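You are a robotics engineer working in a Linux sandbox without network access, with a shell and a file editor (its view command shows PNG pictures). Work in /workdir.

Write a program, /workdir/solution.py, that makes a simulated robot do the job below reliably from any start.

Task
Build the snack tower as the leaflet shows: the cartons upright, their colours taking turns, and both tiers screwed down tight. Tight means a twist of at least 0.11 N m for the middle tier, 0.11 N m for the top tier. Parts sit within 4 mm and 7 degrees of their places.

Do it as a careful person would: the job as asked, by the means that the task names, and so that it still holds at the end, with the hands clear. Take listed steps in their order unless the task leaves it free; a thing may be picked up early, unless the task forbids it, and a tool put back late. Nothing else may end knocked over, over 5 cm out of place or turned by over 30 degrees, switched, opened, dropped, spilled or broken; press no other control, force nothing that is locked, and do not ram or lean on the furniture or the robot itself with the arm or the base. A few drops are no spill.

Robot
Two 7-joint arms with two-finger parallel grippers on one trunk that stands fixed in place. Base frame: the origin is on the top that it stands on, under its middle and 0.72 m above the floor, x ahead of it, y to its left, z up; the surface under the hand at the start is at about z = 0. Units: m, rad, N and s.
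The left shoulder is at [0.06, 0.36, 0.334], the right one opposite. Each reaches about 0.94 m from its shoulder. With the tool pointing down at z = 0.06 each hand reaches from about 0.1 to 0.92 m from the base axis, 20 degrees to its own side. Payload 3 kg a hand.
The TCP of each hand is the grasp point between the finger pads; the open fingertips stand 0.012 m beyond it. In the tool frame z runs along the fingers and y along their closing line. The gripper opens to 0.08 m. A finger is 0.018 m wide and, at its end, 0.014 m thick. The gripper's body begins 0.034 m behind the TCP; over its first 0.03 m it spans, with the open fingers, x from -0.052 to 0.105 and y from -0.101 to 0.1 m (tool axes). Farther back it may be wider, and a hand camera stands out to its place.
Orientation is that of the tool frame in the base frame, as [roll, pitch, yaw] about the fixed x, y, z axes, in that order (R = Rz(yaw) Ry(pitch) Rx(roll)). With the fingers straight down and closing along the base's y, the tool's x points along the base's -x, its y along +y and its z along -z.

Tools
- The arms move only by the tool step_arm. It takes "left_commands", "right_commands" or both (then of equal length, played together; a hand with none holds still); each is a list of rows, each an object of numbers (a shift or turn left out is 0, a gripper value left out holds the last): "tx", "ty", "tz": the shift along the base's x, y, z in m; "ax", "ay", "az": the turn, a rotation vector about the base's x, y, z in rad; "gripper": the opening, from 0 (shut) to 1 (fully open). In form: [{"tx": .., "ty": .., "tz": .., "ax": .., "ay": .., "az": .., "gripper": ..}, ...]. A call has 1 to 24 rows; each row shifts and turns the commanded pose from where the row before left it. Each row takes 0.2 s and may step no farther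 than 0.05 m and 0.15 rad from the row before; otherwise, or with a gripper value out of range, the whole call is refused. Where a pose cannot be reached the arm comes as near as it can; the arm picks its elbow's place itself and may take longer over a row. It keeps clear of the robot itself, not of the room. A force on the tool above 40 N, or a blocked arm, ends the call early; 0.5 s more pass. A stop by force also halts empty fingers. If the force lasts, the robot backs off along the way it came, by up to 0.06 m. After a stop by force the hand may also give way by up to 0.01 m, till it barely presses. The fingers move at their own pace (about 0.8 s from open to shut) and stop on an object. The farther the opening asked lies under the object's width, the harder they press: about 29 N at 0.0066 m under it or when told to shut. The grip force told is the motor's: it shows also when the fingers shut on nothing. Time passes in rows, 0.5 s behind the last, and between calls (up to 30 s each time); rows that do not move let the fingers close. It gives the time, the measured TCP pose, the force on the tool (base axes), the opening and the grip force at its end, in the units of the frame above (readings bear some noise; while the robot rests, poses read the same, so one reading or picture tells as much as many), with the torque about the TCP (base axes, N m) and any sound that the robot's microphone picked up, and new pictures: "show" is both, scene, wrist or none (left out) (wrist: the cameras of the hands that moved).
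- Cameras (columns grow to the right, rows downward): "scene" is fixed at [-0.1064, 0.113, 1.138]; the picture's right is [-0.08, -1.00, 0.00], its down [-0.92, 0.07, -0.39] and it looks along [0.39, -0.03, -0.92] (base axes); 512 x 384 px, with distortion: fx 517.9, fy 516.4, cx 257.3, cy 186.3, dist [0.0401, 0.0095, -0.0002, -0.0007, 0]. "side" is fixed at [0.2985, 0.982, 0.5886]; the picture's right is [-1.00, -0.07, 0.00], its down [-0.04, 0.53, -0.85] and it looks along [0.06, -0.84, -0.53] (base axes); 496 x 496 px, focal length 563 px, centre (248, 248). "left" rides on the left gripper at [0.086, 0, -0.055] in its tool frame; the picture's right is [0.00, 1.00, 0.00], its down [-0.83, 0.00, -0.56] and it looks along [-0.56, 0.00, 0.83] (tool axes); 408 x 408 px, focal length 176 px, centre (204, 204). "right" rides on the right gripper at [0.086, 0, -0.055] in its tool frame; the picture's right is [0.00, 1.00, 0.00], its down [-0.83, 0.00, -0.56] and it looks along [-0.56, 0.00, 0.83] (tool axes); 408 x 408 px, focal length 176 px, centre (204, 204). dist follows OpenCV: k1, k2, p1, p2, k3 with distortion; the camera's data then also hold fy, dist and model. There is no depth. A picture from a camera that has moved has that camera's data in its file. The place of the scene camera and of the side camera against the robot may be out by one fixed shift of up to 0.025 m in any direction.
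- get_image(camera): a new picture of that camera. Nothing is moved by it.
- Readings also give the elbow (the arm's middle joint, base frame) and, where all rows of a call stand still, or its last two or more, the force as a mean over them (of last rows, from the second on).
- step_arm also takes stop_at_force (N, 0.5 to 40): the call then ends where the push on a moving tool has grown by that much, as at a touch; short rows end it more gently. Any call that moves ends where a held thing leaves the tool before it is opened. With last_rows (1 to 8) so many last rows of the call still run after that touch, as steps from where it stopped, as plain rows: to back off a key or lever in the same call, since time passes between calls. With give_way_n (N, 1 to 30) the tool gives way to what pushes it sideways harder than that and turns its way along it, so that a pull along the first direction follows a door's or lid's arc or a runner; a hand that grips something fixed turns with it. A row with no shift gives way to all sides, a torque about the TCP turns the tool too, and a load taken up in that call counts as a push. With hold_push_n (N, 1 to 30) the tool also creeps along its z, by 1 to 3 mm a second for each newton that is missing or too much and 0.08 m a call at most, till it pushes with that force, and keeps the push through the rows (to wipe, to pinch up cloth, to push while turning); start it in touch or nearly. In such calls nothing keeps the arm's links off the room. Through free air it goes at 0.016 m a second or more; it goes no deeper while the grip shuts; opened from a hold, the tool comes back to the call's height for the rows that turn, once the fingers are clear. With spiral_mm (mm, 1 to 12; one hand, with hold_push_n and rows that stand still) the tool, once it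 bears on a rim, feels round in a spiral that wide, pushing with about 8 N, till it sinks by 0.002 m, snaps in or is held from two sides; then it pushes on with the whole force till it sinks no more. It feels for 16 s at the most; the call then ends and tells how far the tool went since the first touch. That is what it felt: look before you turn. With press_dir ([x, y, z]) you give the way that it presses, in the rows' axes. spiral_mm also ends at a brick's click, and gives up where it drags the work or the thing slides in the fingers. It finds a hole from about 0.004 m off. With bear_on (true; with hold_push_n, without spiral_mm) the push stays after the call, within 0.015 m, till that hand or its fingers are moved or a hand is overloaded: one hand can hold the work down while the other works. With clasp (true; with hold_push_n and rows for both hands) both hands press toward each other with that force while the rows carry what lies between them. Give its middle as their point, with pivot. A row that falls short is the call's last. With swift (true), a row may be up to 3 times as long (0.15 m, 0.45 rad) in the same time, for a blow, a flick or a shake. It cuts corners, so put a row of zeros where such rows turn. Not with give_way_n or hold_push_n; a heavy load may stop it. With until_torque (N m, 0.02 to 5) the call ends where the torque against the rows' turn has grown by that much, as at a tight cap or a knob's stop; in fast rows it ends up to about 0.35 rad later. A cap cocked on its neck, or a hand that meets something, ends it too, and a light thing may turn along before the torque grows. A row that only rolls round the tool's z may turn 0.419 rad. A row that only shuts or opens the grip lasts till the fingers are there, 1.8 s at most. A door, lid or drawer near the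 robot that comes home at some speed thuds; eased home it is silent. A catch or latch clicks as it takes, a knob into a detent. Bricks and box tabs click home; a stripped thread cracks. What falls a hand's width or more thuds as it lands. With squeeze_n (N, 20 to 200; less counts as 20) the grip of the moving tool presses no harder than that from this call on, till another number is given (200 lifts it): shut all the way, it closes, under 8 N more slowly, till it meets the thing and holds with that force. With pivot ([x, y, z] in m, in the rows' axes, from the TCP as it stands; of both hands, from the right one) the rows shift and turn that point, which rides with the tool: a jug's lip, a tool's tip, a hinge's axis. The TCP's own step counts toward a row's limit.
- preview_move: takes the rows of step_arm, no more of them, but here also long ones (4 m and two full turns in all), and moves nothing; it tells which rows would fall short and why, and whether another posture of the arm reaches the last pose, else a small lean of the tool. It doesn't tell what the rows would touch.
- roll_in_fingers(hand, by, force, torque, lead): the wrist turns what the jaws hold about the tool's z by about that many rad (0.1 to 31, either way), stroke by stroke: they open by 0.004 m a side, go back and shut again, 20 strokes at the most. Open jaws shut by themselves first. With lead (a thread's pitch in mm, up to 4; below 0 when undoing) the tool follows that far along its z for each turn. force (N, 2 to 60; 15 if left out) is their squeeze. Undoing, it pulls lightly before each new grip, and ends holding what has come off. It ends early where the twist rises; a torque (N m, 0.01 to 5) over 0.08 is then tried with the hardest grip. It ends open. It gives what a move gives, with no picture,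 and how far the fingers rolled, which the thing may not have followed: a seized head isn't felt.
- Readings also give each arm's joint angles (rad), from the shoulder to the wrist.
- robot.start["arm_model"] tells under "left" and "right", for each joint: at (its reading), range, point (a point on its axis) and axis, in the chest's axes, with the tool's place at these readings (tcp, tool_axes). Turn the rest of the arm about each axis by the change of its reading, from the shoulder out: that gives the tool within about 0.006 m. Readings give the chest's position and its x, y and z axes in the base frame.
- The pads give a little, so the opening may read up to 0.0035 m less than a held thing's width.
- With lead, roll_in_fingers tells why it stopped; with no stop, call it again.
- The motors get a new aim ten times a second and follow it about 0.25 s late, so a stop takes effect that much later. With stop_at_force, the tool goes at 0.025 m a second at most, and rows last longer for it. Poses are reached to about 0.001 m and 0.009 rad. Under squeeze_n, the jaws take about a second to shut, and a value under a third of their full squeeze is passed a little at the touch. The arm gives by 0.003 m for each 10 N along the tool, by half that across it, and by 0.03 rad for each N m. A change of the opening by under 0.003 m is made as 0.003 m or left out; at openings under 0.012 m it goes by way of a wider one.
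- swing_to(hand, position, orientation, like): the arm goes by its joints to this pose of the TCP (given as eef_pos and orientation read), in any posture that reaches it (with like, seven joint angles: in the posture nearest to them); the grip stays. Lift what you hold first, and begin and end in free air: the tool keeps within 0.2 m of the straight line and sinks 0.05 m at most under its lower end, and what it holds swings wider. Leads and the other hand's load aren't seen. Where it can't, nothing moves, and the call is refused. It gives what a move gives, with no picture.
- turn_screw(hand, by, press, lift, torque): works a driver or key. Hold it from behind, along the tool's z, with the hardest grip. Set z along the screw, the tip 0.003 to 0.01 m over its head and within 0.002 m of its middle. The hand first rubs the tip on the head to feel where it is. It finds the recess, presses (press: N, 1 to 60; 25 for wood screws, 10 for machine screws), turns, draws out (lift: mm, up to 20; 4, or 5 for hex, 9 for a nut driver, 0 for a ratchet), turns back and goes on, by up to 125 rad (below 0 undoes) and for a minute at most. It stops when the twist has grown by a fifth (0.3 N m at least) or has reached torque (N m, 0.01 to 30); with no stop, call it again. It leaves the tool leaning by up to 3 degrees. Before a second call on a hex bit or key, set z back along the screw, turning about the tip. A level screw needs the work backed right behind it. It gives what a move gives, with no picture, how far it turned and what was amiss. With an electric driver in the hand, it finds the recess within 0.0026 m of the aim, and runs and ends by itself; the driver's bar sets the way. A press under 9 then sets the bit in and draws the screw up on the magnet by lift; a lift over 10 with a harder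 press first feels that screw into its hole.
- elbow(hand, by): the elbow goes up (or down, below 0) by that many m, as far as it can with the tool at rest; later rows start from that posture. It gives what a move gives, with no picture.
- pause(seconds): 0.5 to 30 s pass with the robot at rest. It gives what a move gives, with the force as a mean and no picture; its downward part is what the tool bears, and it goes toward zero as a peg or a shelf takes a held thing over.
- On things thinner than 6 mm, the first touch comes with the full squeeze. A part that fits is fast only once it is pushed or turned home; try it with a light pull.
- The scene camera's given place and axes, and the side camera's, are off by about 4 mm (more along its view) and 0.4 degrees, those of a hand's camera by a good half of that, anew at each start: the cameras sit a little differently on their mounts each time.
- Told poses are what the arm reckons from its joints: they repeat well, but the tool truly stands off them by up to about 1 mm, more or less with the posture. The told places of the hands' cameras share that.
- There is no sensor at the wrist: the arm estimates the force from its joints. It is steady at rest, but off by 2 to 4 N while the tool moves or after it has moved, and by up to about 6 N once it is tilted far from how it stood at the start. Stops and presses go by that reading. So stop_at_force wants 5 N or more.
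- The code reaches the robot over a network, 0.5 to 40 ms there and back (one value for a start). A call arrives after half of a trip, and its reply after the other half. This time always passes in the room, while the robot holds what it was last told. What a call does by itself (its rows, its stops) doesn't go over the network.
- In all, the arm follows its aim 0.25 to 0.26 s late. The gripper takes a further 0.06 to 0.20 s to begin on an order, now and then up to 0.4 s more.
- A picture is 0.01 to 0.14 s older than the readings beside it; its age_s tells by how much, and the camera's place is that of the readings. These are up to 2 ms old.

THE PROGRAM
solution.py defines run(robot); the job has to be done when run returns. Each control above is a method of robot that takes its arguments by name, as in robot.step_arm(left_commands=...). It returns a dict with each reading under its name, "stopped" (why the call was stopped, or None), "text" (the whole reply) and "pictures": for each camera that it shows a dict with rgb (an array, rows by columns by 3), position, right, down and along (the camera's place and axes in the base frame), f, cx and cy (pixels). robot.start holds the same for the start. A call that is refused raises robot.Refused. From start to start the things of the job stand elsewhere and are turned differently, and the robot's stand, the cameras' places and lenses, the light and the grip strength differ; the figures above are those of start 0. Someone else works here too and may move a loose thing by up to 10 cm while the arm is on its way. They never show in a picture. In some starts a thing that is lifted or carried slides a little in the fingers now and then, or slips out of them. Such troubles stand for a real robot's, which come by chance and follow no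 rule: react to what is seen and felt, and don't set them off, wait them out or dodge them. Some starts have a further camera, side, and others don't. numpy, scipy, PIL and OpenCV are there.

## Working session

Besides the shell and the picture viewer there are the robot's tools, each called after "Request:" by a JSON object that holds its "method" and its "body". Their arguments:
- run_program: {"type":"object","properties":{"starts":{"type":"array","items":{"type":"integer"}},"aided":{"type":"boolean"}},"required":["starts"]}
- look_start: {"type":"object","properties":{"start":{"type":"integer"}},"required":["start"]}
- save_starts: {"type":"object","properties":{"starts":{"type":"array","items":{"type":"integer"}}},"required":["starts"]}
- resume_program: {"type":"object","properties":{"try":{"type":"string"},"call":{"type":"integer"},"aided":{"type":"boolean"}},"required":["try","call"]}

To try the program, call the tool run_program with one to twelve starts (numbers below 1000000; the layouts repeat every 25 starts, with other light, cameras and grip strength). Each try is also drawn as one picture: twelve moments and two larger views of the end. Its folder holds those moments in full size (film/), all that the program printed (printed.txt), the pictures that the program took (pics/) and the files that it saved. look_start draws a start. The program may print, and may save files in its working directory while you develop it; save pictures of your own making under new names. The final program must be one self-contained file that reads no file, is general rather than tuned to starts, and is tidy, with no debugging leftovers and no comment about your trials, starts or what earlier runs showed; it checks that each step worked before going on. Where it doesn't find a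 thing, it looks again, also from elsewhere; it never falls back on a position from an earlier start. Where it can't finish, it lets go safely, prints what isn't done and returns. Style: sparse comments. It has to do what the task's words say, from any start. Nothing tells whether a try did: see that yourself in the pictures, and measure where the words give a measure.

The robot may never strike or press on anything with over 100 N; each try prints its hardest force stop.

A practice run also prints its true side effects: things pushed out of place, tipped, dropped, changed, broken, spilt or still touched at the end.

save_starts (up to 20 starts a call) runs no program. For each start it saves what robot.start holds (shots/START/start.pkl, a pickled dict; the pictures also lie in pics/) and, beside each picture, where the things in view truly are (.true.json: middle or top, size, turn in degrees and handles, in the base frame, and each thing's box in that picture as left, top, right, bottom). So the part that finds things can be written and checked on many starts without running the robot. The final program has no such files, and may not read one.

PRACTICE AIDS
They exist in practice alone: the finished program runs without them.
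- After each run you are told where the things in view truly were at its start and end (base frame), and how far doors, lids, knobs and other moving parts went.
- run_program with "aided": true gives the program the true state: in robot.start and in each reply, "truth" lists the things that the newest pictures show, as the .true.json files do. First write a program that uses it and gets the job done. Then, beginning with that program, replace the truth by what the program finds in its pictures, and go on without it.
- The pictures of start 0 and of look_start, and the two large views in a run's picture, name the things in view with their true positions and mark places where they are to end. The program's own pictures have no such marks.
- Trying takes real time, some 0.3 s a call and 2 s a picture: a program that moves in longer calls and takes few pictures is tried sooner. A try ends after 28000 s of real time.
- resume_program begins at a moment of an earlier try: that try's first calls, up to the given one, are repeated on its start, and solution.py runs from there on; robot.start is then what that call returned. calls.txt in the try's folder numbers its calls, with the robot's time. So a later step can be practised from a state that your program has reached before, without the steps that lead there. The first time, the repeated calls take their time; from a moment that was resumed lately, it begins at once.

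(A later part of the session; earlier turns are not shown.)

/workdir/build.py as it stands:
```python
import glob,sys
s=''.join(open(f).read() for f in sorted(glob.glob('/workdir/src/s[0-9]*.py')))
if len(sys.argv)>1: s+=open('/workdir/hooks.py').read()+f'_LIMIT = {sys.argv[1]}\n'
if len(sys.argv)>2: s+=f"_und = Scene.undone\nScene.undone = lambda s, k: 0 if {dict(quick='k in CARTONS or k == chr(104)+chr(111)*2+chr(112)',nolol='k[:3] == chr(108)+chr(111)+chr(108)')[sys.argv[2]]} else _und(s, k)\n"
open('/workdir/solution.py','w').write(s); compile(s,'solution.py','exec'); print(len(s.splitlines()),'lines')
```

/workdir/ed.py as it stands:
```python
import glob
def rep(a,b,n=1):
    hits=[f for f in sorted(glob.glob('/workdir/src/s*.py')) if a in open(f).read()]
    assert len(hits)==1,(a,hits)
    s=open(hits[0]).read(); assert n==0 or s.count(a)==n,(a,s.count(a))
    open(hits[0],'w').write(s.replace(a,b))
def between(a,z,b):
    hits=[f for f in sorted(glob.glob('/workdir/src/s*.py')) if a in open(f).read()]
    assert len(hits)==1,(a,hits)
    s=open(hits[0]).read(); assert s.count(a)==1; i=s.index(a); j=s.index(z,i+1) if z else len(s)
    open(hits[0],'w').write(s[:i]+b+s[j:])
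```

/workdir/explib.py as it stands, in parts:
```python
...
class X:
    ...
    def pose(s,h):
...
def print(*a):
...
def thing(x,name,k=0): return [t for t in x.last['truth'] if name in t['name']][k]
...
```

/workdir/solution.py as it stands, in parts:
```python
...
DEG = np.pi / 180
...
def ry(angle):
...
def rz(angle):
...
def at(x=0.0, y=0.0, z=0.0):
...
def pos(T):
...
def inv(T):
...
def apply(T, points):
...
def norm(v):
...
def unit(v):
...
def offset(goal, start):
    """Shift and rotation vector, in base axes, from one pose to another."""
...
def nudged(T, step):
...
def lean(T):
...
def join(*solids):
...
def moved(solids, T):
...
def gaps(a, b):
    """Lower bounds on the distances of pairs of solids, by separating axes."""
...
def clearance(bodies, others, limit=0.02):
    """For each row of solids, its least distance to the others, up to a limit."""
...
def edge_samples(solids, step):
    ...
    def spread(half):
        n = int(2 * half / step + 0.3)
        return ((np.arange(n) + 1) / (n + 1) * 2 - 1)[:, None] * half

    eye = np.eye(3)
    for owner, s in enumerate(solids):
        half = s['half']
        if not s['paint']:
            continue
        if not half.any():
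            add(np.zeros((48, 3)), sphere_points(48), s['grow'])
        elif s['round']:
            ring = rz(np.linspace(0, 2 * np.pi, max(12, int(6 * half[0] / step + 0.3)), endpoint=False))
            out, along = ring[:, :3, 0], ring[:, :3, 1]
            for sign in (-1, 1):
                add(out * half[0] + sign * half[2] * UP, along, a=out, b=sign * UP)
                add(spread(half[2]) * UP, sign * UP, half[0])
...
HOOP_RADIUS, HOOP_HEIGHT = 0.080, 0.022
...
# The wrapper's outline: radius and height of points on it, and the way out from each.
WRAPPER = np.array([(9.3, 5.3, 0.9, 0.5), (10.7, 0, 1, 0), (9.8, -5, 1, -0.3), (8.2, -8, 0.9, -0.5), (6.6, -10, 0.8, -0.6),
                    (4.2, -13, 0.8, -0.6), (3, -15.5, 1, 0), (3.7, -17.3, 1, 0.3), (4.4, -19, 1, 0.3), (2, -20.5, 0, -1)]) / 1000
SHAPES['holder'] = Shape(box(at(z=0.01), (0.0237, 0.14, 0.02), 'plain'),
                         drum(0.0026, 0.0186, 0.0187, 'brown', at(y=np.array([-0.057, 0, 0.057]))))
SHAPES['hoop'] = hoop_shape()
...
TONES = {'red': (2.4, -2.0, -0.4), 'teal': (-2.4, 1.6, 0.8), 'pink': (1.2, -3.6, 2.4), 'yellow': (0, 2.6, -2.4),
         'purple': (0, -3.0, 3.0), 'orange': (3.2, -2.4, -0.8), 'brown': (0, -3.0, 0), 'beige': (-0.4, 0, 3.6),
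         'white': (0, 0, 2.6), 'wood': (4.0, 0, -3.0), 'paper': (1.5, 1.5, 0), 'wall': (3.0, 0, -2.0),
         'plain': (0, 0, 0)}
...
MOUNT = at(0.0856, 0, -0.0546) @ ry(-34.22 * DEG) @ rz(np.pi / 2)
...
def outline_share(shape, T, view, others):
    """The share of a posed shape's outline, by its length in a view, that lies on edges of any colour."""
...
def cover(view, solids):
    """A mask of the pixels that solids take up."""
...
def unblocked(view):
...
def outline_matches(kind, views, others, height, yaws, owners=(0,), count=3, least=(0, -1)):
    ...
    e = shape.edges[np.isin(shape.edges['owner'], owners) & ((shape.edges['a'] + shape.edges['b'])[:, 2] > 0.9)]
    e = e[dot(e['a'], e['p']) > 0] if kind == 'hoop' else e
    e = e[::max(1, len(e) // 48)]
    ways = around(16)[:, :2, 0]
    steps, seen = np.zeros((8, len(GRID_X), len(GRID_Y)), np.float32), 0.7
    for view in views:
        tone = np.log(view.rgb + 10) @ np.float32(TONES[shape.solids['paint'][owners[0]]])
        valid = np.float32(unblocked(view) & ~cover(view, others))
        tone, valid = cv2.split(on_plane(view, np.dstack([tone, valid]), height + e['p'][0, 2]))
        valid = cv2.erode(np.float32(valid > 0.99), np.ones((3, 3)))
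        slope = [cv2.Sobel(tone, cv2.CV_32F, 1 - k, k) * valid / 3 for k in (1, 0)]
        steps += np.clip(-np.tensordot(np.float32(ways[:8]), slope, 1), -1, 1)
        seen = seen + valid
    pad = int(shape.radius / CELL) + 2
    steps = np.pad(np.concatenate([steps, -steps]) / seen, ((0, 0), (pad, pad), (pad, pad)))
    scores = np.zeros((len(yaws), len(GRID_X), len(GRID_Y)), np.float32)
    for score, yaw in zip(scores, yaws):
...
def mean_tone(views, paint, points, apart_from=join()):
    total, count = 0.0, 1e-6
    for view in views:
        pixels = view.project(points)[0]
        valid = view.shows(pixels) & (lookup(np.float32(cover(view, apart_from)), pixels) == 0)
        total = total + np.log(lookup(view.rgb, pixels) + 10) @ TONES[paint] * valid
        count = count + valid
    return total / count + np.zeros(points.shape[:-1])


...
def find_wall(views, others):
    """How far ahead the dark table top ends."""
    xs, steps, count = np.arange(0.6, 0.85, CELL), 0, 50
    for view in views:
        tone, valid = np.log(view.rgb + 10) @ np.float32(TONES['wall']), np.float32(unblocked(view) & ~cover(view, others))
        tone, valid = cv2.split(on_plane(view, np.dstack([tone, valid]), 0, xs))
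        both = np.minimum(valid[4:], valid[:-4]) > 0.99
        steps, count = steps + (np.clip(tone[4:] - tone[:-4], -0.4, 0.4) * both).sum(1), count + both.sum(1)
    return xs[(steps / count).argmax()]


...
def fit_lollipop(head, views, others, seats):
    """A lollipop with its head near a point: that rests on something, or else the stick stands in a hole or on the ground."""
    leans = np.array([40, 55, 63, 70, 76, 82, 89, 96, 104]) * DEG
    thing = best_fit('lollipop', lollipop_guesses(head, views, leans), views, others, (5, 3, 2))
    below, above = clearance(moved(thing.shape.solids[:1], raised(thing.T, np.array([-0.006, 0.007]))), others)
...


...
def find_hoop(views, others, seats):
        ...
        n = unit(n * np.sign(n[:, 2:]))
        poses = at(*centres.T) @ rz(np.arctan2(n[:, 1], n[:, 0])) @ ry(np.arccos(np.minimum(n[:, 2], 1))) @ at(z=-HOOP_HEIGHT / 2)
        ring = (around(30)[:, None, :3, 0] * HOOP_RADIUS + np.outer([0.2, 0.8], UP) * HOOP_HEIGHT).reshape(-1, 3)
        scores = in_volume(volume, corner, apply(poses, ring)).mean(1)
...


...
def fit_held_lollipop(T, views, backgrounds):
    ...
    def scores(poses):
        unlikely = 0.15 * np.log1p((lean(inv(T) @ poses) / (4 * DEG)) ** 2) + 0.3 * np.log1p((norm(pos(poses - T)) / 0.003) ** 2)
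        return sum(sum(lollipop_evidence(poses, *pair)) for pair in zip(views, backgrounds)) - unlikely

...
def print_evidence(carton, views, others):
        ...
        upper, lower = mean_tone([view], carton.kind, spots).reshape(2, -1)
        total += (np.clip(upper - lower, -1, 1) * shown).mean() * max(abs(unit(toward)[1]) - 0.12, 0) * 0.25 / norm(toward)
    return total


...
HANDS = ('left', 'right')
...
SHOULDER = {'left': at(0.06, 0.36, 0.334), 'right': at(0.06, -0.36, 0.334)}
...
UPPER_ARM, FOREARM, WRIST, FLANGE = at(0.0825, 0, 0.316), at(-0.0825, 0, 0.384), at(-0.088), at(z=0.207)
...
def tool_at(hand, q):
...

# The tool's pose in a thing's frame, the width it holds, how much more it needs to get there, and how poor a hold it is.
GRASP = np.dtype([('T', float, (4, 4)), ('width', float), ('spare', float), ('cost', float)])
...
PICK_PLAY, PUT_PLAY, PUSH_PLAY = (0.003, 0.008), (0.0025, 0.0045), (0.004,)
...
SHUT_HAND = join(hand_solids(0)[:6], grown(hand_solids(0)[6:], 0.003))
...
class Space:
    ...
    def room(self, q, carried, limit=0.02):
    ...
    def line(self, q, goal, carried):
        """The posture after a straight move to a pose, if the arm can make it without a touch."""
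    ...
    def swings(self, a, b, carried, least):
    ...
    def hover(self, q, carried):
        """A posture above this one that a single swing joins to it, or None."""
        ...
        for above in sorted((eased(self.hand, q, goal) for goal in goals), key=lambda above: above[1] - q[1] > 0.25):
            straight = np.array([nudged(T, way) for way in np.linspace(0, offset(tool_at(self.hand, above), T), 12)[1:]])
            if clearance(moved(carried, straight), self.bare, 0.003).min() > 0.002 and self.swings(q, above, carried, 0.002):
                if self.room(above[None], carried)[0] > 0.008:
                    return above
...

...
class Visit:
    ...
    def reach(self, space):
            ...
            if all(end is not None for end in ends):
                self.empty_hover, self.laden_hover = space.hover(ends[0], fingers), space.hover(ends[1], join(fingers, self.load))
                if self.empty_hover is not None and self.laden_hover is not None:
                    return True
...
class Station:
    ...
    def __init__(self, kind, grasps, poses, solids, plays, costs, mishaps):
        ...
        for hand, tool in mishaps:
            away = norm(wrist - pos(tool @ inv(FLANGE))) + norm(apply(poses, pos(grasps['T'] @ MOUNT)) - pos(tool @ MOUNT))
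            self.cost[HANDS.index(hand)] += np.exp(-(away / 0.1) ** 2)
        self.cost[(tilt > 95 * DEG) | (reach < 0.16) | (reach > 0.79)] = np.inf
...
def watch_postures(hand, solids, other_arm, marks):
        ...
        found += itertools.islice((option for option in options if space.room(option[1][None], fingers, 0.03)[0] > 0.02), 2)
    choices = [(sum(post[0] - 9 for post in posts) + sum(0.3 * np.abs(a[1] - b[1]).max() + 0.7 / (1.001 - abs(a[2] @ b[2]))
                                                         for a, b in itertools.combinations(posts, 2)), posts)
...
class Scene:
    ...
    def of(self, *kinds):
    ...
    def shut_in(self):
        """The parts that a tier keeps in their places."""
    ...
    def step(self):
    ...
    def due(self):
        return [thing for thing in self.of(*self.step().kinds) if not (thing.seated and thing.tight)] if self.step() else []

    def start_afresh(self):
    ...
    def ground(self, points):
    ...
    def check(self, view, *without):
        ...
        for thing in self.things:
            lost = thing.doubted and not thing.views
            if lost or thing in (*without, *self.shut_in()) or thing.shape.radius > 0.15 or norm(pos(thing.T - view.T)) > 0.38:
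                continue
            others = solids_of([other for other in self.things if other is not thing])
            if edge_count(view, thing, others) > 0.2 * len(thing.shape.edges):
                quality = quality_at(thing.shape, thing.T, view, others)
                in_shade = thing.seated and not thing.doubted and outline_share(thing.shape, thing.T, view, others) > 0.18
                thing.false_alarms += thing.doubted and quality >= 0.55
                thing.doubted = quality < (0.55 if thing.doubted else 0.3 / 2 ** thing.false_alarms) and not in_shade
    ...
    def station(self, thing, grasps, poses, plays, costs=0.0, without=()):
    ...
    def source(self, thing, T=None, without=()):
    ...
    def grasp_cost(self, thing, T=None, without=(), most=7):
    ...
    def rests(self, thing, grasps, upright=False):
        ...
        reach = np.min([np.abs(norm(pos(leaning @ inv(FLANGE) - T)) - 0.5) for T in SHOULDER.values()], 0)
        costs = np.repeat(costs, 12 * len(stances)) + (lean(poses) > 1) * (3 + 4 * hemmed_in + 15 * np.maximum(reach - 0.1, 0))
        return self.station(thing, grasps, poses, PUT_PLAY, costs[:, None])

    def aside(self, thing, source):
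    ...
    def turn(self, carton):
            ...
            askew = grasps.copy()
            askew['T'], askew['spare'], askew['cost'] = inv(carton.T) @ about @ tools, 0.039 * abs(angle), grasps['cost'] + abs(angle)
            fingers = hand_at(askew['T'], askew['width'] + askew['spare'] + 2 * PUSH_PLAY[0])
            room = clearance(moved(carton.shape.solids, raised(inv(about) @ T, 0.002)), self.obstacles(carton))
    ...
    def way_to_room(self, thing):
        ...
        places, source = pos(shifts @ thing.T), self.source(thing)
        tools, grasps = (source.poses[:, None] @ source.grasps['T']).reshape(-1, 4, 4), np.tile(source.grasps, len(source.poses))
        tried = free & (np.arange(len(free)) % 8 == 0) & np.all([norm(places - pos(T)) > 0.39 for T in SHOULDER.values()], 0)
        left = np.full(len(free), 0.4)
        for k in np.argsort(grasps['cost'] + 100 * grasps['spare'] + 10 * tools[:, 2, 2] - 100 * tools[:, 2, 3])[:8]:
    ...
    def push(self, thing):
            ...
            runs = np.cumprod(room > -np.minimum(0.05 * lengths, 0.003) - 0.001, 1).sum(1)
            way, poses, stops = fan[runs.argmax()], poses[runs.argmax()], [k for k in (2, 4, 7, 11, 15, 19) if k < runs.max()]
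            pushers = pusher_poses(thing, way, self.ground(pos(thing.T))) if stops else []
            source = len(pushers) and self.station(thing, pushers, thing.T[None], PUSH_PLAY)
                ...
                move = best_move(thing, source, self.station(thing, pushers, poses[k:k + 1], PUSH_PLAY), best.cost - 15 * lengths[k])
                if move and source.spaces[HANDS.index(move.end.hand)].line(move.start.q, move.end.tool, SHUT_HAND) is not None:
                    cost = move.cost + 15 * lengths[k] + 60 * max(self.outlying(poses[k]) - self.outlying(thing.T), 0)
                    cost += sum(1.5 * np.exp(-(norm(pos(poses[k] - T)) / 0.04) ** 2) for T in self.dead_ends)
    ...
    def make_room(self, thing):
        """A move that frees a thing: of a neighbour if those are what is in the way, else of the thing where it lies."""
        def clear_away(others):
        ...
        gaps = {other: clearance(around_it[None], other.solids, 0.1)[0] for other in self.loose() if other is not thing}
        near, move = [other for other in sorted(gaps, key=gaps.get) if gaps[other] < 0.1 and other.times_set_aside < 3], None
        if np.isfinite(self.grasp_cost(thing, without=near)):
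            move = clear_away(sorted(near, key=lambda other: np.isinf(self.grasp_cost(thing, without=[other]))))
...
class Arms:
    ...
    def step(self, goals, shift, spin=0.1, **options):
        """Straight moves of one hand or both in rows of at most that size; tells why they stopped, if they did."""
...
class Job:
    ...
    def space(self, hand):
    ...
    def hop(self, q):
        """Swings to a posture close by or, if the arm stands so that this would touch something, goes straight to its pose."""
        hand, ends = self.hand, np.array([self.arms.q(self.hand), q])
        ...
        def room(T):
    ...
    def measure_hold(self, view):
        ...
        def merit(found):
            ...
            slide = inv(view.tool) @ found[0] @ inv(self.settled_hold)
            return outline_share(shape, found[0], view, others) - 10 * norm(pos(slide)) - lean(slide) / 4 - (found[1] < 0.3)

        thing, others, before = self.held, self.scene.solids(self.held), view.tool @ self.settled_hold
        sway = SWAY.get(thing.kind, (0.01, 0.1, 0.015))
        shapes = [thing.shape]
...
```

```bash
cd /workdir && cat > e1.py <<'EOF'
from ed import *
between("WRAPPER = np.array(","SHAPES['holder']","""WRAPPER = np.array([(9.3, 5.3, 0.9, 0.5), (10.7, 0, 1, 0), (9.8, -5, 1, -0.3), (8.2, -8, 0.9, -0.5),
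                    (6.6, -10, 0.8, -0.6), (4.2, -13, 0.8, -0.6), (3, -15.5, 1, 0), (3.7, -17.3, 1, 0.3),
                    (4.4, -19, 1, 0.3), (2, -20.5, 0, -1)]) / 1000
""")
between("        tone, valid = np.log(view.rgb\n","        tone, valid = cv2.split","""        tone = np.log(view.rgb + 10) @ np.float32(TONES['wall'])
        valid = np.float32(unblocked(view) & ~cover(view, others))
""")
rep("""        poses = at(*centres.T) @ rz(np.arctan2(n[:, 1], n[:, 0])) @ ry(np.arccos(np.minimum(n[:, 2], 1))) @ at(z=-HOOP_HEIGHT / 2)
""","""        tilts = rz(np.arctan2(n[:, 1], n[:, 0])) @ ry(np.arccos(np.minimum(n[:, 2], 1)))
        poses = at(*centres.T) @ tilts @ at(z=-HOOP_HEIGHT / 2)
""")
rep("""        unlikely = 0.15 * np.log1p((lean(inv(T) @ poses) / (4 * DEG)) ** 2) + 0.3 * np.log1p((norm(pos(poses - T)) / 0.003) ** 2)
""","""        tilted, shifted = lean(inv(T) @ poses) / (4 * DEG), norm(pos(poses - T)) / 0.003
        unlikely = 0.15 * np.log1p(tilted ** 2) + 0.3 * np.log1p(shifted ** 2)
""")
between("        total += (np.clip(upper - lower","    return total","""        facing = max(abs(unit(toward)[1]) - 0.12, 0)
        total += (np.clip(upper - lower, -1, 1) * shown).mean() * facing * 0.25 / norm(toward)
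""")
rep('''"""A lollipop with its head near a point: that rests on something, or else the stick stands in a hole or on the ground."""''','''"""A lollipop with its head near a point: resting on something, or with the stick in a hole or on the ground."""''')
rep("# The tool's pose in a thing's frame, the width it holds, how much more it needs to get there, and how poor a hold it is.","# The tool's pose in a thing's frame, the width held, the extra opening needed to get there, and how poor the hold is.")
between("            straight = np.array([nudged(T, way)\n","                if self.room(above[None], carried)","""            ways = np.linspace(0, offset(tool_at(self.hand, above), T), 12)[1:]
            swept = moved(carried, np.array([nudged(T, way) for way in ways]))
            if clearance(swept, self.bare, 0.003).min() > 0.002 and self.swings(q, above, carried, 0.002):
""")
rep("""                self.empty_hover, self.laden_hover = space.hover(ends[0], fingers), space.hover(ends[1], join(fingers, self.load))
""","""                self.empty_hover = space.hover(ends[0], fingers)
                self.laden_hover = space.hover(ends[1], join(fingers, self.load))
""")
between("            away = norm(wrist - pos(tool @ inv(FLANGE)))","            self.cost[HANDS.index(hand)] +=","""            cameras = apply(poses, pos(grasps['T'] @ MOUNT))
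            away = norm(wrist - pos(tool @ inv(FLANGE))) + norm(cameras - pos(tool @ MOUNT))
""")
between("    choices = [(sum(post[0] - 9","\n\n\ndef ","""
    def cost(posts):
        pairs = itertools.combinations(posts, 2)
        return sum(post[0] - 9 for post in posts) + sum(
            0.3 * np.abs(a[1] - b[1]).max() + 0.7 / (1.001 - abs(a[2] @ b[2])) for a, b in pairs)

    choices = [posts for count in (0, 2, 3) for posts in itertools.combinations(found, count)]
    return [post[1] for post in min(choices, key=cost)]""")
between("        return [thing for thing in self.of(*self.step().kinds)\n","\n\n    def ","""        kinds = self.step().kinds if self.step() else ()
        return [thing for thing in self.of(*kinds) if not (thing.seated and thing.tight)]""")
between("            lost = thing.doubted and not thing.views\n","                continue","""            lost = thing.doubted and not thing.views
            out_of_range = thing.shape.radius > 0.15 or norm(pos(thing.T - view.T)) > 0.38
            if lost or out_of_range or thing in (*without, *self.shut_in()):
""")
between("                in_shade = thing.seated and not thing.doubted and","                thing.false_alarms +=","""                in_shade = (thing.seated and not thing.doubted
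                            and outline_share(thing.shape, thing.T, view, others) > 0.18)
""")
between("        costs = np.repeat(costs,\n","        return self.station(thing, grasps, poses, PUT_PLAY, costs[:, None])","""        costs = np.repeat(costs, 12 * len(stances))
        costs = costs + (lean(poses) > 1) * (3 + 4 * hemmed_in + 15 * np.maximum(reach - 0.1, 0))
""")
rep("""            askew['T'], askew['spare'], askew['cost'] = inv(carton.T) @ about @ tools, 0.039 * abs(angle), grasps['cost'] + abs(angle)
""","""            askew['T'] = inv(carton.T) @ about @ tools
            askew['spare'], askew['cost'] = 0.039 * abs(angle), grasps['cost'] + abs(angle)
""")
between("        tools, grasps = (source.poses[:, None] @ source.grasps['T'])","        left = np.full(len(free), 0.4)","""        tools = (source.poses[:, None] @ source.grasps['T']).reshape(-1, 4, 4)
        grasps = np.tile(source.grasps, len(source.poses))
        off_shoulders = np.all([norm(places - pos(T)) > 0.39 for T in SHOULDER.values()], 0)
        tried = free & (np.arange(len(free)) % 8 == 0) & off_shoulders
""")
between("            way, poses, stops = fan[runs.argmax()]","            pushers = pusher_poses","""            way, poses = fan[runs.argmax()], poses[runs.argmax()]
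            stops = [k for k in (2, 4, 7, 11, 15, 19) if k < runs.max()]
""")
between("                if move and source.spaces[HANDS.index(move.end.hand)].line","                    cost = move.cost + 15","""                space = move and source.spaces[HANDS.index(move.end.hand)]
                if move and space.line(move.start.q, move.end.tool, SHUT_HAND) is not None:
""")
rep('''"""A move that frees a thing: of a neighbour if those are what is in the way, else of the thing where it lies."""''','''"""A move that frees a thing: of a neighbour if one is in the way, else of the thing where it lies."""''')
between("        near, move = [other for other in sorted(gaps","        if np.isfinite(self.grasp_cost(thing, without=near))","""        near = [other for other in sorted(gaps, key=gaps.get) if gaps[other] < 0.1 and other.times_set_aside < 3]
        move = None
""")
between("            return outline_share(shape, found[0], view,\n","\n        thing, others, before","""            unlikely = 10 * norm(pos(slide)) + lean(slide) / 4 + (found[1] < 0.3)
            return outline_share(shape, found[0], view, others) - unlikely
""")
rep('''"""Swings to a posture close by or, if the arm stands so that this would touch something, goes straight to its pose."""''','''"""Swings to a posture close by or, if that would touch something, goes straight to its pose."""''')
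EOF
python e1.py && python build.py && awk 'length>120' solution.py; grep -n "def of" -A4 src/s7*; diff <(sed -n '/^def inspection/,/^def /p' src_prewrap/s6*) <(sed -n '/^def inspection/,/^def /p' src/s6*) | head -5; sed -n 330,366p src/s6*
```

```text
2659 lines
38:    def of(self, *kinds):
39-        return [thing for thing in self.things if thing.kind in kinds]
40-
41-    def tower(self):
42-        return self.of('base') + [thing for thing in self.things if thing.seated]


def watch_postures(hand, solids, other_arm, marks):
    """Postures from which a hand's camera sees some marks, one above the other, closely and from sides well apart."""
    space, fingers, found = Space(hand, join(solids, other_arm.ravel())), hand_at(np.eye(4), 0.08), []
    blockers = join(grown(solids, 0.007 * (solids['grow'] != 0)), other_arm[1, :-11], other_arm[1, -5:])
    far, rise, roll, high = mesh([0.13, 0.16, 0.2], np.array([0, 15, 30]) * DEG,
                                 np.arange(8) * np.pi / 4, [0.1, 0.35, 0.6])
    for side in around(18):
        tools = at(*marks[1]) @ side @ ry(np.pi / 2 + rise) @ at(z=-far) @ rz(roll) @ rx(-high) @ inv(MOUNT)
        x, y, z = np.moveaxis(apply(inv(tools @ MOUNT), marks), -1, 0)
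        shown = ((np.abs(x) < z) & (-z < y) & (y < np.where(np.abs(x) < 0.3 * z, 0.65, -0.22) * z)).all(1)
        roomy = clearance(moved(fingers, tools), space.solids, 0.03) > 0.022
        costs, options = np.where(shown & roomy, 12 * far + tools[:, 2, 2], np.inf), []
        for k in [k for k in np.argsort(costs)[:30] if costs[k] < 3]:
            eye = pos(tools[k] @ MOUNT)
            if not blocked(eye, marks, blockers).any():
                arm_behind = blocked(eye, eye + 6 * (marks[1:3] - eye), other_arm[1]).mean()
                options += [(costs[k] + arm_behind + awkwardness(q), q, side[:3, 0])
                            for q in postures(hand, tools[k])[:1]]
        options.sort(key=lambda option: option[0])
        found += itertools.islice((option for option in options
                                   if space.room(option[1][None], fingers, 0.03)[0] > 0.02), 2)

    def cost(posts):
        pairs = itertools.combinations(posts, 2)
        return sum(post[0] - 9 for post in posts) + sum(
            0.3 * np.abs(a[1] - b[1]).max() + 0.7 / (1.001 - abs(a[2] @ b[2])) for a, b in pairs)

    choices = [posts for count in (0, 2, 3) for posts in itertools.combinations(found, count)]
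    return [post[1] for post in min(choices, key=cost)]


def outlooks(solids, carried, points, weights, views):
    """Hands and postures, best first, whose cameras show most of some weighted points from sides not yet taken."""
    def shown(cameras):
        local = apply(inv(cameras), points)
```

```bash
cd /workdir && cat > unused.py <<'EOF'
import ast,collections
src=open('solution.py').read(); t=ast.parse(src)
loads=collections.Counter()
for n in ast.walk(t):
    if isinstance(n,ast.Name) and isinstance(n.ctx,ast.Load): loads[n.id]+=1
    if isinstance(n,ast.Attribute) and isinstance(n.ctx,ast.Load): loads[n.attr]+=1
    if isinstance(n,ast.Constant) and isinstance(n.value,str): loads['"'+n.value]+=1
for n in ast.walk(t):
    if isinstance(n,(ast.FunctionDef,ast.ClassDef)) and not loads[n.name] and not n.name.startswith('__'): print('def',n.name,n.lineno,loads['"'+n.name])
    if isinstance(n,ast.Name) and isinstance(n.ctx,ast.Store) and not loads[n.id] and n.id!='_': print('name',n.id,n.lineno)
    if isinstance(n,ast.Attribute) and isinstance(n.ctx,ast.Store) and not loads[n.attr]: print('attr',n.attr,n.lineno)
    if isinstance(n,(ast.Import,ast.ImportFrom)):
        for a in n.names:
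            if not loads[a.asname or a.name]: print('import',a.name)
    if isinstance(n,ast.FunctionDef):
        L={x.id for x in ast.walk(n) if isinstance(x,ast.Name) and isinstance(x.ctx,ast.Load)}|{x.target.id for x in ast.walk(n) if isinstance(x,ast.AugAssign) and isinstance(x.target,ast.Name)}
        for x in ast.walk(n):
            if isinstance(x,ast.Name) and isinstance(x.ctx,ast.Store) and x.id not in L and x.id!='_': print('local',n.name,x.id,x.lineno)
        for a in n.args.args:
            if a.arg not in L and a.arg not in('self','_'): print('arg',n.name,a.arg)
EOF
python unused.py; grep -n "truth\|open(\|pickle\|print(" solution.py; cat ma.sh
```

```text
def run 2653 0
def tighten 2536 1
1591:            self.read_print(thing)
1607:    def read_print(self, thing):
2650:        print('Not done: ' + ', '.join(left) if left else 'The snack tower is built.')
2658:        print(f'The work had to stop: {error!r}')
#!/bin/bash
# ma.sh seed layouts...
export OMP_NUM_THREADS=1; cd /workdir; s=$1; shift
echo "$@" | tr ' ' '\n' | xargs -P2 -I{} sh -c "timeout 560 python mock.py {} $s | tail -1 | sed \"s/'HIT \(base\|middle\|top\|parts board\)',\? \?//g; s/'//g\""
for l in "$@"; do echo -n "$l: "; grep -h 'SETBACK\|CRASH' runs/m$l/out.txt | cut -c8-40 | sort | uniq -c | tr -s ' \n' ' '; echo; done
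```

```bash
cd /workdir && export OMP_NUM_THREADS=1; timeout 570 ./ma.sh 0 15 9 3 0; python build.py; tail -60 solution.py
```

```text
9 0 left: [] turned [19, 19] calls 485 setbacks 3 aside 4 push 0 [HIT holder, ] 75s
3 0 left: [] turned [19, 19] calls 471 setbacks 1 aside 3 push 0 [HIT holder] 62s
0 0 left: [] turned [19, 19] calls 432 setbacks 0 aside 4 push 0 [] 55s
15 0 left: [lollipop, lollipop, lollipop] turned [19, 19] calls 2693 setbacks 15 aside 6 push 6 [HIT holder, HIT lollipop, FELL lollipop] 544s
15:  1 no free way 2 the grasp missed 2 the hole is not seen from two si 10 things are not where they were 1 raceback (most recent call last): 
9:  3 things are not where they were 
3:  1 the hole is not seen from two si 
0: 
2659 lines
            if not move:
                self.set_down()
            elif (move.purpose, move.thing.kind) == ('seat', 'lollipop'):
                self.plant(move)
            else:
                self.put(move)
            return True
        if not (scene.due() and scene.of('base')):
            self.search([], 14)
        move = scene.due() and scene.of('base') and scene.next_move()
        if move:
            (self.pick if move.purpose in ('seat', 'aside') else getattr(self, move.purpose))(move)
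            # Should the same have to be done again, it is better done otherwise.
            scene.mishaps += [self.aim] * (move.purpose != 'seat')
        return bool(move)

    def build(self):
        scene, stalls = self.scene, 0
        self.survey()
        for _ in range(MOST_MOVES):
            if stalls > 3 or not (scene.step() or scene.in_doubt()):
                break
            try:
                if not self.advance():
                    stalls += 1
                    scene.start_afresh()
            except Setback as setback:
                self.recover(setback)

    def recover(self, setback):
        scene, slipped = self.scene, SLIPPED in str(setback)
        self.bumped = str(setback).startswith('stopped') and not slipped
        if self.aim:
            scene.mishaps += [self.aim] * (3 if self.bumped or isinstance(setback, Refusal) else 1)
        if self.held and (slipped or self.arms.width(self.hand) < 0.5 * self.grasp['width']):
            self.lose_held()
        for lollipop in scene.loose(['lollipop']) * (not self.held):
            scene.try_seat(lollipop)
        if self.bumped:
            for thing in scene.loose():
                thing.doubted = thing is not self.held and norm(pos(thing.T - self.arms.tool(self.hand))[:2]) < 0.22

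    def finish(self):
        with contextlib.suppress(Setback):
            if self.held:
                self.set_down()
        for hand in (self.hand, OTHER[self.hand]):
            with contextlib.suppress(Setback):
                self.park(hand)
        left = [f'{self.scene.undone(kind)} x {NAMES.get(kind, kind)}' for kind in STEP_OF if self.scene.undone(kind)]
        print('Not done: ' + ', '.join(left) if left else 'The snack tower is built.')


def run(robot):
    job = Job(robot)
    try:
        job.build()
    except Exception as error:
        print(f'The work had to stop: {error!r}')
    job.finish()
```

```bash
cd /workdir && grep -n -A14 "Traceback" runs/m15/out.txt | cut -c1-200; grep -v "^ *[0-9.]* *\(look\|call\)" runs/m15/out.txt | cut -c1-170 | grep -n "MOVE\|SETBACK\|FELL\|HIT" | tail -90
```

```text
3933:CRASH Traceback (most recent call last):
3934-  File "<string>", line 2729, in _build
3935-  File "<string>", line 2623, in build
3936-  File "<string>", line 2724, in _advance
3937-RuntimeError: dev time limit
3938-
3939-   3515 2689 swin r dq 0.00 e(0.0 0.0 0.0) q[ 0.   0.1  0.   2.3 -0.   0.7 -1.5] z200.0 w19.7 
3940-   3516 2690 step r n24 by(0.0 0.0 -175.0|0.0 0.0 0.0) e(-0.0 -0.0 0.0|0.0 -0.0 -0.0) F[0, 0, 0] Tz 0 z25.0 w19.7 
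3941-   3517 2691 step r n1 g34.7 e(0.0 0.0 0.0|0.0 0.0 0.0) F[0, 0, 0] Tz 0 z25.0 w34.7 
3942-   3518 2692 step r n9 by(0.0 0.0 175.0|-0.0 0.0 0.0) e(-0.0 -0.0 -0.0|0.0 -0.0 -0.0) F[0, 0, 0] Tz 0 z200.0 w34.7 
3943-   3519 2693 swin r dq 0.00 e(0.0 0.0 0.0) q[ 0.  -0.6  0.   1.8  0.   1.6 -1.5] z686.0 w34.7 
3944-END ['base', 'middle', 'top', 'teal', 'teal', 'teal', 'red', 'red', 'pink', 'pink', 'yellow', 'yellow', 'red', 'hoop', 'lollipop'] real 544 cpu 538
1936:MOVE rake lollipop[0.304 0.096 0.258] lean 0 -> [ 0.236 -0.347  0.071] lean 21 left cost 3.8 w21 tilt 20/23 [4.1s] real 305
1945:MOCK HIT top
1983:MOCK HIT top
1988:MOVE rake lollipop[0.32  0.08  0.258] lean 0 -> [ 0.223 -0.365  0.076] lean 0 left cost 3.8 w21 tilt 30/30 [4.0s] real 314
1995:MOCK HIT top
2032:MOCK HIT top
2037:MOVE rake lollipop[0.326 0.102 0.258] lean 0 -> [ 0.223 -0.365  0.076] lean 0 right cost 3.9 w21 tilt 50/50 [4.1s] real 323
2044:MOCK HIT top
2055:SETBACK no free way
2083:MOCK HIT top
2088:MOVE rake lollipop[0.32  0.08  0.258] lean 0 -> [ 0.223 -0.365  0.076] lean 0 right cost 4.0 w21 tilt 50/50 [4.6s] real 332
2095:MOCK HIT top
2131:MOCK HIT top
2136:MOVE rake lollipop[0.326 0.102 0.258] lean 0 -> [ 0.237 -0.364  0.073] lean 15 right cost 3.9 w21 tilt 30/45 [4.8s] real 342
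2144:MOCK HIT top
2179:MOCK HIT top
2184:MOVE rake lollipop[0.304 0.095 0.258] lean 0 -> [ 0.223 -0.365  0.076] lean 0 left cost 3.9 w21 tilt 30/30 [4.3s] real 351
2190:SETBACK things are not where they were
2192:MOVE seat lollipop[0.304 0.096 0.259] lean 0 -> [0.321 0.08  0.266] lean 0 left cost 2.2 w21 tilt 50/50 [0.4s] real 352
2197:MOCK HIT top
2198:MOCK HIT lollipop
2199:MOCK FELL lollipop
2203:SETBACK the grasp missed
2209:MOVE aside lollipop[0.421 0.142 0.01 ] lean 81 -> [ 0.44  -0.131  0.022] lean 82 left cost 5.9 w4 tilt 0/1 [1.7s] real 355
2216:MOCK HIT base
2229:MOVE seat lollipop[ 0.428 -0.129  0.019] lean 82 -> [0.326 0.103 0.266] lean 0 right cost 2.3 w21 tilt 0/82 [0.6s] real 358
2269:MOCK HIT top
2274:MOVE rake lollipop[0.327 0.103 0.258] lean 0 -> [ 0.223 -0.365  0.076] lean 0 left cost 4.1 w21 tilt 30/30 [4.9s] real 367
2282:MOCK HIT top
2318:MOCK HIT top
2323:MOVE rake lollipop[0.32  0.08  0.258] lean 0 -> [ 0.223 -0.365  0.076] lean 0 left cost 3.9 w21 tilt 30/30 [5.1s] real 377
2328:SETBACK things are not where they were
2330:MOVE seat lollipop[0.321 0.08  0.259] lean 0 -> [0.321 0.08  0.266] lean 0 left cost 2.4 w21 tilt 40/40 [0.5s] real 378
2335:MOCK HIT top
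2364:MOCK HIT top
2369:MOVE rake lollipop[0.304 0.096 0.258] lean 0 -> [ 0.223 -0.365  0.076] lean 0 left cost 3.9 w21 tilt 20/20 [5.4s] real 387
2374:SETBACK things are not where they were
2376:MOVE seat lollipop[0.304 0.096 0.259] lean 0 -> [0.326 0.103 0.266] lean 0 right cost 2.4 w21 tilt 40/40 [0.5s] real 388
2384:MOCK HIT top
2416:MOCK HIT top
2421:MOVE rake lollipop[0.32  0.08  0.258] lean 0 -> [ 0.223 -0.365  0.076] lean 0 left cost 4.0 w21 tilt 30/30 [5.7s] real 398
2428:SETBACK things are not where they were
2430:MOVE seat lollipop[0.321 0.08  0.259] lean 0 -> [0.321 0.08  0.266] lean 0 left cost 2.3 w21 tilt 50/50 [0.6s] real 399
2435:MOCK HIT top
2466:MOCK HIT top
2471:MOVE rake lollipop[0.32  0.08  0.258] lean 0 -> [ 0.223 -0.365  0.076] lean 0 right cost 4.0 w21 tilt 50/50 [4.9s] real 408
2479:MOCK HIT top
2514:MOCK HIT top
2519:MOVE rake lollipop[0.304 0.095 0.258] lean 0 -> [ 0.223 -0.365  0.076] lean 0 right cost 4.1 w21 tilt 50/50 [4.5s] real 417
2526:MOCK HIT top
2562:MOCK HIT top
2567:MOVE rake lollipop[0.326 0.103 0.258] lean 0 -> [ 0.223 -0.365  0.076] lean 0 right cost 4.2 w21 tilt 50/50 [4.5s] real 425
2575:MOCK HIT top
2610:MOCK HIT top
2615:MOVE rake lollipop[0.304 0.096 0.258] lean 0 -> [ 0.223 -0.365  0.076] lean 0 right cost 4.2 w21 tilt 50/50 [4.6s] real 434
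2624:MOCK HIT top
2659:MOCK HIT top
2664:MOVE rake lollipop[0.304 0.096 0.258] lean 0 -> [ 0.223 -0.365  0.076] lean 0 right cost 4.2 w21 tilt 50/50 [4.5s] real 442
2671:MOCK HIT top
2706:MOCK HIT top
2711:MOVE rake lollipop[0.304 0.096 0.258] lean 0 -> [ 0.251 -0.364  0.067] lean 30 right cost 4.2 w21 tilt 10/38 [5.2s] real 451
2718:MOCK HIT top
2753:MOCK HIT top
2758:MOVE rake lollipop[0.304 0.094 0.258] lean 0 -> [ 0.223 -0.365  0.076] lean 0 left cost 4.3 w21 tilt 50/50 [5.9s] real 461
2763:SETBACK things are not where they were
2765:MOVE seat lollipop[0.304 0.096 0.259] lean 0 -> [0.321 0.08  0.266] lean 0 left cost 2.3 w21 tilt 60/60 [0.5s] real 462
2770:MOCK HIT top
2801:MOCK HIT top
2806:MOVE rake lollipop[0.326 0.102 0.258] lean 0 -> [ 0.223 -0.365  0.076] lean 0 left cost 4.1 w21 tilt 30/30 [6.0s] real 473
2813:MOCK HIT top
2852:MOCK HIT top
2857:MOVE rake lollipop[0.303 0.096 0.258] lean 0 -> [ 0.223 -0.365  0.076] lean 0 right cost 4.0 w21 tilt 50/50 [6.8s] real 485
2865:MOCK HIT top
2902:MOCK HIT top
2907:MOVE rake lollipop[0.326 0.102 0.258] lean 0 -> [ 0.223 -0.365  0.076] lean 0 left cost 4.2 w21 tilt 40/40 [6.3s] real 496
2914:MOCK HIT top
2953:MOCK HIT top
2958:MOVE rake lollipop[0.32  0.08  0.258] lean 0 -> [ 0.223 -0.365  0.076] lean 0 left cost 4.2 w21 tilt 50/50 [6.3s] real 507
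2965:SETBACK things are not where they were
2967:MOVE seat lollipop[0.321 0.08  0.259] lean 0 -> [0.321 0.08  0.266] lean 0 left cost 2.6 w21 tilt 40/40 [0.7s] real 509
2972:MOCK HIT top
3001:MOCK HIT top
3007:MOVE rake lollipop[0.32  0.08  0.258] lean 0 -> [ 0.223 -0.365  0.076] lean 0 right cost 4.3 w21 tilt 60/60 [7.7s] real 521
3014:MOCK HIT top
3053:MOCK HIT top
3058:MOVE rake lollipop[0.326 0.103 0.258] lean 0 -> [ 0.223 -0.365  0.076] lean 0 right cost 4.3 w21 tilt 50/50 [6.4s] real 532
3066:MOCK HIT top
3100:MOCK HIT top
3105:MOVE rake lollipop[0.326 0.102 0.258] lean 0 -> [ 0.237 -0.364  0.073] lean 15 right cost 4.3 w21 tilt 30/44 [6.2s] real 543
3112:MOCK HIT top
```

```bash
cd /workdir && grep "MOVE\|SETBACK\|FELL" runs/m15/out.txt | cut -c1-150 | head -60; grep -n "rake\|roll" mock.py | head; grep -n "MOST_MOVES" solution.py; ls runs | grep -i "start\(15\|40\|65\|90\|115\|140\|165\)$"
```

```text
MOVE seat red[0.417 0.316 0.052] lean 0 -> [0.307 0.033 0.064] lean 0 left cost 0.1 w22 tilt 10/10 [0.8s] real 14
MOVE seat teal[0.315 0.274 0.051] lean 0 -> [0.328 0.153 0.064] lean 0 right cost 0.2 w48 tilt 10/10 [0.8s] real 17
MOVE seat teal[0.304 0.369 0.051] lean 0 -> [0.26  0.072 0.064] lean 0 left cost 0.4 w22 tilt 30/30 [0.8s] real 19
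MOVE seat teal[0.251 0.508 0.051] lean 1 -> [0.364 0.054 0.064] lean 0 left cost 0.7 w22 tilt 30/30 [0.6s] real 21
MOVE aside pink[0.446 0.479 0.035] lean 0 -> [0.58  0.549 0.028] lean 0 left cost 0.3 w17 tilt 0/0 [2.9s] real 26
MOVE push red[0.482 0.332 0.011] lean 90 -> [0.486 0.212 0.011] lean 90 left cost 12.6 w0 tilt 0/0 [3.1s] real 30
MOVE aside yellow[0.448 0.55  0.032] lean 18 -> [0.38  0.329 0.036] lean 0 left cost 0.6 w17 tilt 8/10 [3.6s] real 36
MOVE seat red[0.424 0.592 0.012] lean 89 -> [0.375 0.114 0.064] lean 0 left cost 2.1 w48 tilt 39/50 [0.1s] real 37
MOVE aside yellow[0.38  0.329 0.036] lean 1 -> [0.44  0.589 0.028] lean 0 left cost 0.4 w17 tilt 9/10 [2.1s] real 40
MOVE push red[0.487 0.208 0.011] lean 90 -> [0.489 0.178 0.011] lean 90 left cost 11.2 w0 tilt 0/0 [1.7s] real 43
MOVE push red[0.489 0.177 0.011] lean 90 -> [0.492 0.147 0.011] lean 90 right cost 12.1 w0 tilt 0/0 [1.8s] real 46
MOVE push red[0.492 0.145 0.011] lean 90 -> [0.495 0.116 0.011] lean 90 left cost 12.6 w0 tilt 0/0 [1.5s] real 49
MOVE push red[0.495 0.114 0.011] lean 90 -> [0.489 0.085 0.011] lean 90 right cost 13.4 w0 tilt 20/20 [1.4s] real 52
MOVE push red[0.49  0.086 0.011] lean 90 -> [0.497 0.006 0.011] lean 90 left cost 6.8 w0 tilt 20/20 [1.8s] real 56
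MOVE aside red[0.497 0.006 0.011] lean 90 -> [0.38  0.309 0.052] lean 0 left cost 4.2 w48 tilt 10/80 [0.4s] real 58
MOVE seat red[0.38  0.309 0.052] lean 0 -> [0.271 0.132 0.064] lean 0 right cost 0.4 w22 tilt 0/0 [0.1s] real 59
MOVE seat hoop[ 0.386 -0.323  0.009] lean 0 -> [0.317 0.093 0.106] lean 0 right cost 0.3 w2 tilt 0/0 [0.1s] real 61
MOVE seat middle[ 0.234 -0.124  0.009] lean 0 -> [0.317 0.093 0.116] lean 0 left cost 0.1 w30 tilt 0/0 [0.0s] real 64
MOVE seat pink[0.58  0.549 0.028] lean 1 -> [0.332 0.047 0.145] lean 0 left cost 0.2 w38 tilt 1/0 [0.3s] real 66
MOVE seat yellow[0.44  0.589 0.028] lean 0 -> [0.363 0.108 0.145] lean 0 left cost 0.3 w38 tilt 10/10 [0.2s] real 68
MOVE seat pink[0.366 0.462 0.035] lean 1 -> [0.302 0.139 0.145] lean 0 left cost 0.5 w38 tilt 10/10 [0.2s] real 70
MOVE seat yellow[0.235 0.391 0.035] lean 0 -> [0.271 0.079 0.145] lean 0 right cost 1.2 w17 tilt 20/20 [0.1s] real 71
MOVE seat top[ 0.524 -0.108  0.009] lean 8 -> [0.317 0.093 0.182] lean 0 right cost 0.1 w40 tilt 8/0 [0.0s] real 73
MOVE seat lollipop[ 0.429 -0.202  0.019] lean 82 -> [0.326 0.103 0.266] lean 0 right cost 1.6 w21 tilt 10/72 [0.4s] real 76
MOVE roll lollipop[ 0.235 -0.294  0.019] lean 83 -> [ 0.206 -0.287  0.019] lean 83 left cost 5.3 w0 tilt 30/30 [1.4s] real 81
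MOVE rake lollipop[0.326 0.103 0.258] lean 0 -> [ 0.197 -0.348  0.057] lean 33 left cost 3.2 w21 tilt 0/33 [4.6s] real 87
MOVE rake lollipop[0.319 0.08  0.258] lean 0 -> [ 0.239 -0.265  0.076] lean 0 left cost 2.3 w21 tilt 0/0 [1.9s] real 94
MOVE rake lollipop[0.32  0.08  0.258] lean 0 -> [ 0.239 -0.265  0.076] lean 0 left cost 2.5 w21 tilt 10/10 [1.8s] real 101
MOVE rake lollipop[0.32  0.08  0.258] lean 0 -> [ 0.239 -0.265  0.076] lean 0 left cost 2.6 w21 tilt 0/0 [2.1s] real 108
MOVE rake lollipop[0.32  0.08  0.258] lean 0 -> [ 0.255 -0.237  0.067] lean 30 right cost 2.9 w21 tilt 0/30 [2.1s] real 114
MOVE rake lollipop[0.326 0.101 0.258] lean 0 -> [ 0.239 -0.265  0.076] lean 0 left cost 2.7 w21 tilt 10/10 [2.1s] real 121
MOVE rake lollipop[0.32  0.08  0.258] lean 0 -> [ 0.239 -0.265  0.076] lean 0 left cost 2.9 w21 tilt 20/20 [2.1s] real 127
MOVE rake lollipop[0.32  0.08  0.258] lean 0 -> [ 0.255 -0.237  0.067] lean 30 right cost 2.9 w21 tilt 0/30 [2.2s] real 134
MOVE seat lollipop[ 0.178 -0.266  0.011] lean 83 -> [0.321 0.08  0.266] lean 0 left cost 4.7 w21 tilt 10/92 [0.4s] real 139
SETBACK the hole is not seen from two sides
SETBACK the hole is not seen from two sides
MOVE seat lollipop[0.39  0.471 0.019] lean 82 -> [0.321 0.08  0.266] lean 0 left cost 1.6 w21 tilt 10/72 [0.4s] real 143
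MOVE aside lollipop[ 0.225 -0.334  0.011] lean 80 -> [ 0.403 -0.201  0.022] lean 82 left cost 10.3 w4 tilt 30/31 [2.5s] real 150
SETBACK the grasp missed
MOVE rake lollipop[0.326 0.102 0.258] lean 0 -> [ 0.223 -0.365  0.076] lean 0 left cost 3.3 w21 tilt 20/20 [2.7s] real 153
MOVE rake lollipop[0.303 0.096 0.258] lean 0 -> [ 0.223 -0.365  0.076] lean 0 left cost 3.2 w21 tilt 10/10 [2.8s] real 161
MOVE rake lollipop[0.303 0.096 0.258] lean 0 -> [ 0.251 -0.364  0.067] lean 30 right cost 3.4 w21 tilt 10/38 [2.8s] real 169
MOVE rake lollipop[0.326 0.102 0.258] lean 0 -> [ 0.251 -0.364  0.067] lean 30 right cost 3.3 w21 tilt 10/37 [3.0s] real 177
MOVE rake lollipop[0.326 0.102 0.258] lean 0 -> [ 0.237 -0.364  0.073] lean 15 left cost 3.4 w21 tilt 10/9 [3.0s] real 184
MOVE rake lollipop[0.319 0.081 0.258] lean 0 -> [ 0.251 -0.364  0.067] lean 30 right cost 3.5 w21 tilt 10/38 [3.2s] real 192
SETBACK things are not where they were
MOVE seat lollipop[0.321 0.08  0.259] lean 0 -> [0.326 0.103 0.266] lean 0 right cost 1.6 w21 tilt 20/20 [0.3s] real 194
MOVE rake lollipop[0.303 0.096 0.258] lean 0 -> [ 0.223 -0.365  0.076] lean 0 left cost 3.3 w21 tilt 20/20 [3.1s] real 201
MOVE rake lollipop[0.319 0.081 0.258] lean 0 -> [ 0.251 -0.364  0.067] lean 30 right cost 3.5 w21 tilt 10/38 [3.5s] real 209
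MOVE rake lollipop[0.326 0.102 0.258] lean 0 -> [ 0.223 -0.365  0.076] lean 0 left cost 3.6 w21 tilt 30/30 [3.4s] real 217
MOVE rake lollipop[0.304 0.096 0.258] lean 0 -> [ 0.251 -0.364  0.067] lean 30 right cost 3.5 w21 tilt 10/38 [3.3s] real 224
SETBACK things are not where they were
MOVE seat lollipop[0.304 0.096 0.259] lean 0 -> [0.326 0.103 0.266] lean 0 right cost 1.8 w21 tilt 40/40 [0.3s] real 225
MOVE rake lollipop[0.32  0.08  0.258] lean 0 -> [ 0.236 -0.347  0.071] lean 21 left cost 3.6 w21 tilt 20/23 [3.8s] real 233
MOVE rake lollipop[0.319 0.081 0.258] lean 0 -> [ 0.237 -0.364  0.073] lean 15 right cost 3.7 w21 tilt 30/44 [3.3s] real 240
SETBACK things are not where they were
MOVE seat lollipop[0.319 0.081 0.258] lean 0 -> [0.304 0.096 0.266] lean 0 right cost 2.0 w21 tilt 40/40 [0.3s] real 241
MOVE rake lollipop[0.326 0.102 0.258] lean 0 -> [ 0.251 -0.364  0.067] lean 30 right cost 3.7 w21 tilt 10/37 [4.0s] real 248
MOVE rake lollipop[0.326 0.103 0.258] lean 0 -> [ 0.236 -0.347  0.071] lean 21 left cost 3.7 w21 tilt 20/22 [4.1s] real 257
MOVE rake lollipop[0.32  0.08  0.258] lean 0 -> [ 0.237 -0.364  0.073] lean 15 right cost 3.7 w21 tilt 30/45 [4.7s] real 266
2130:MOST_MOVES = 260
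2619:        for _ in range(MOST_MOVES):
006_start15
028_start65
031_start140
032_start15
034_start15
035_start165
```

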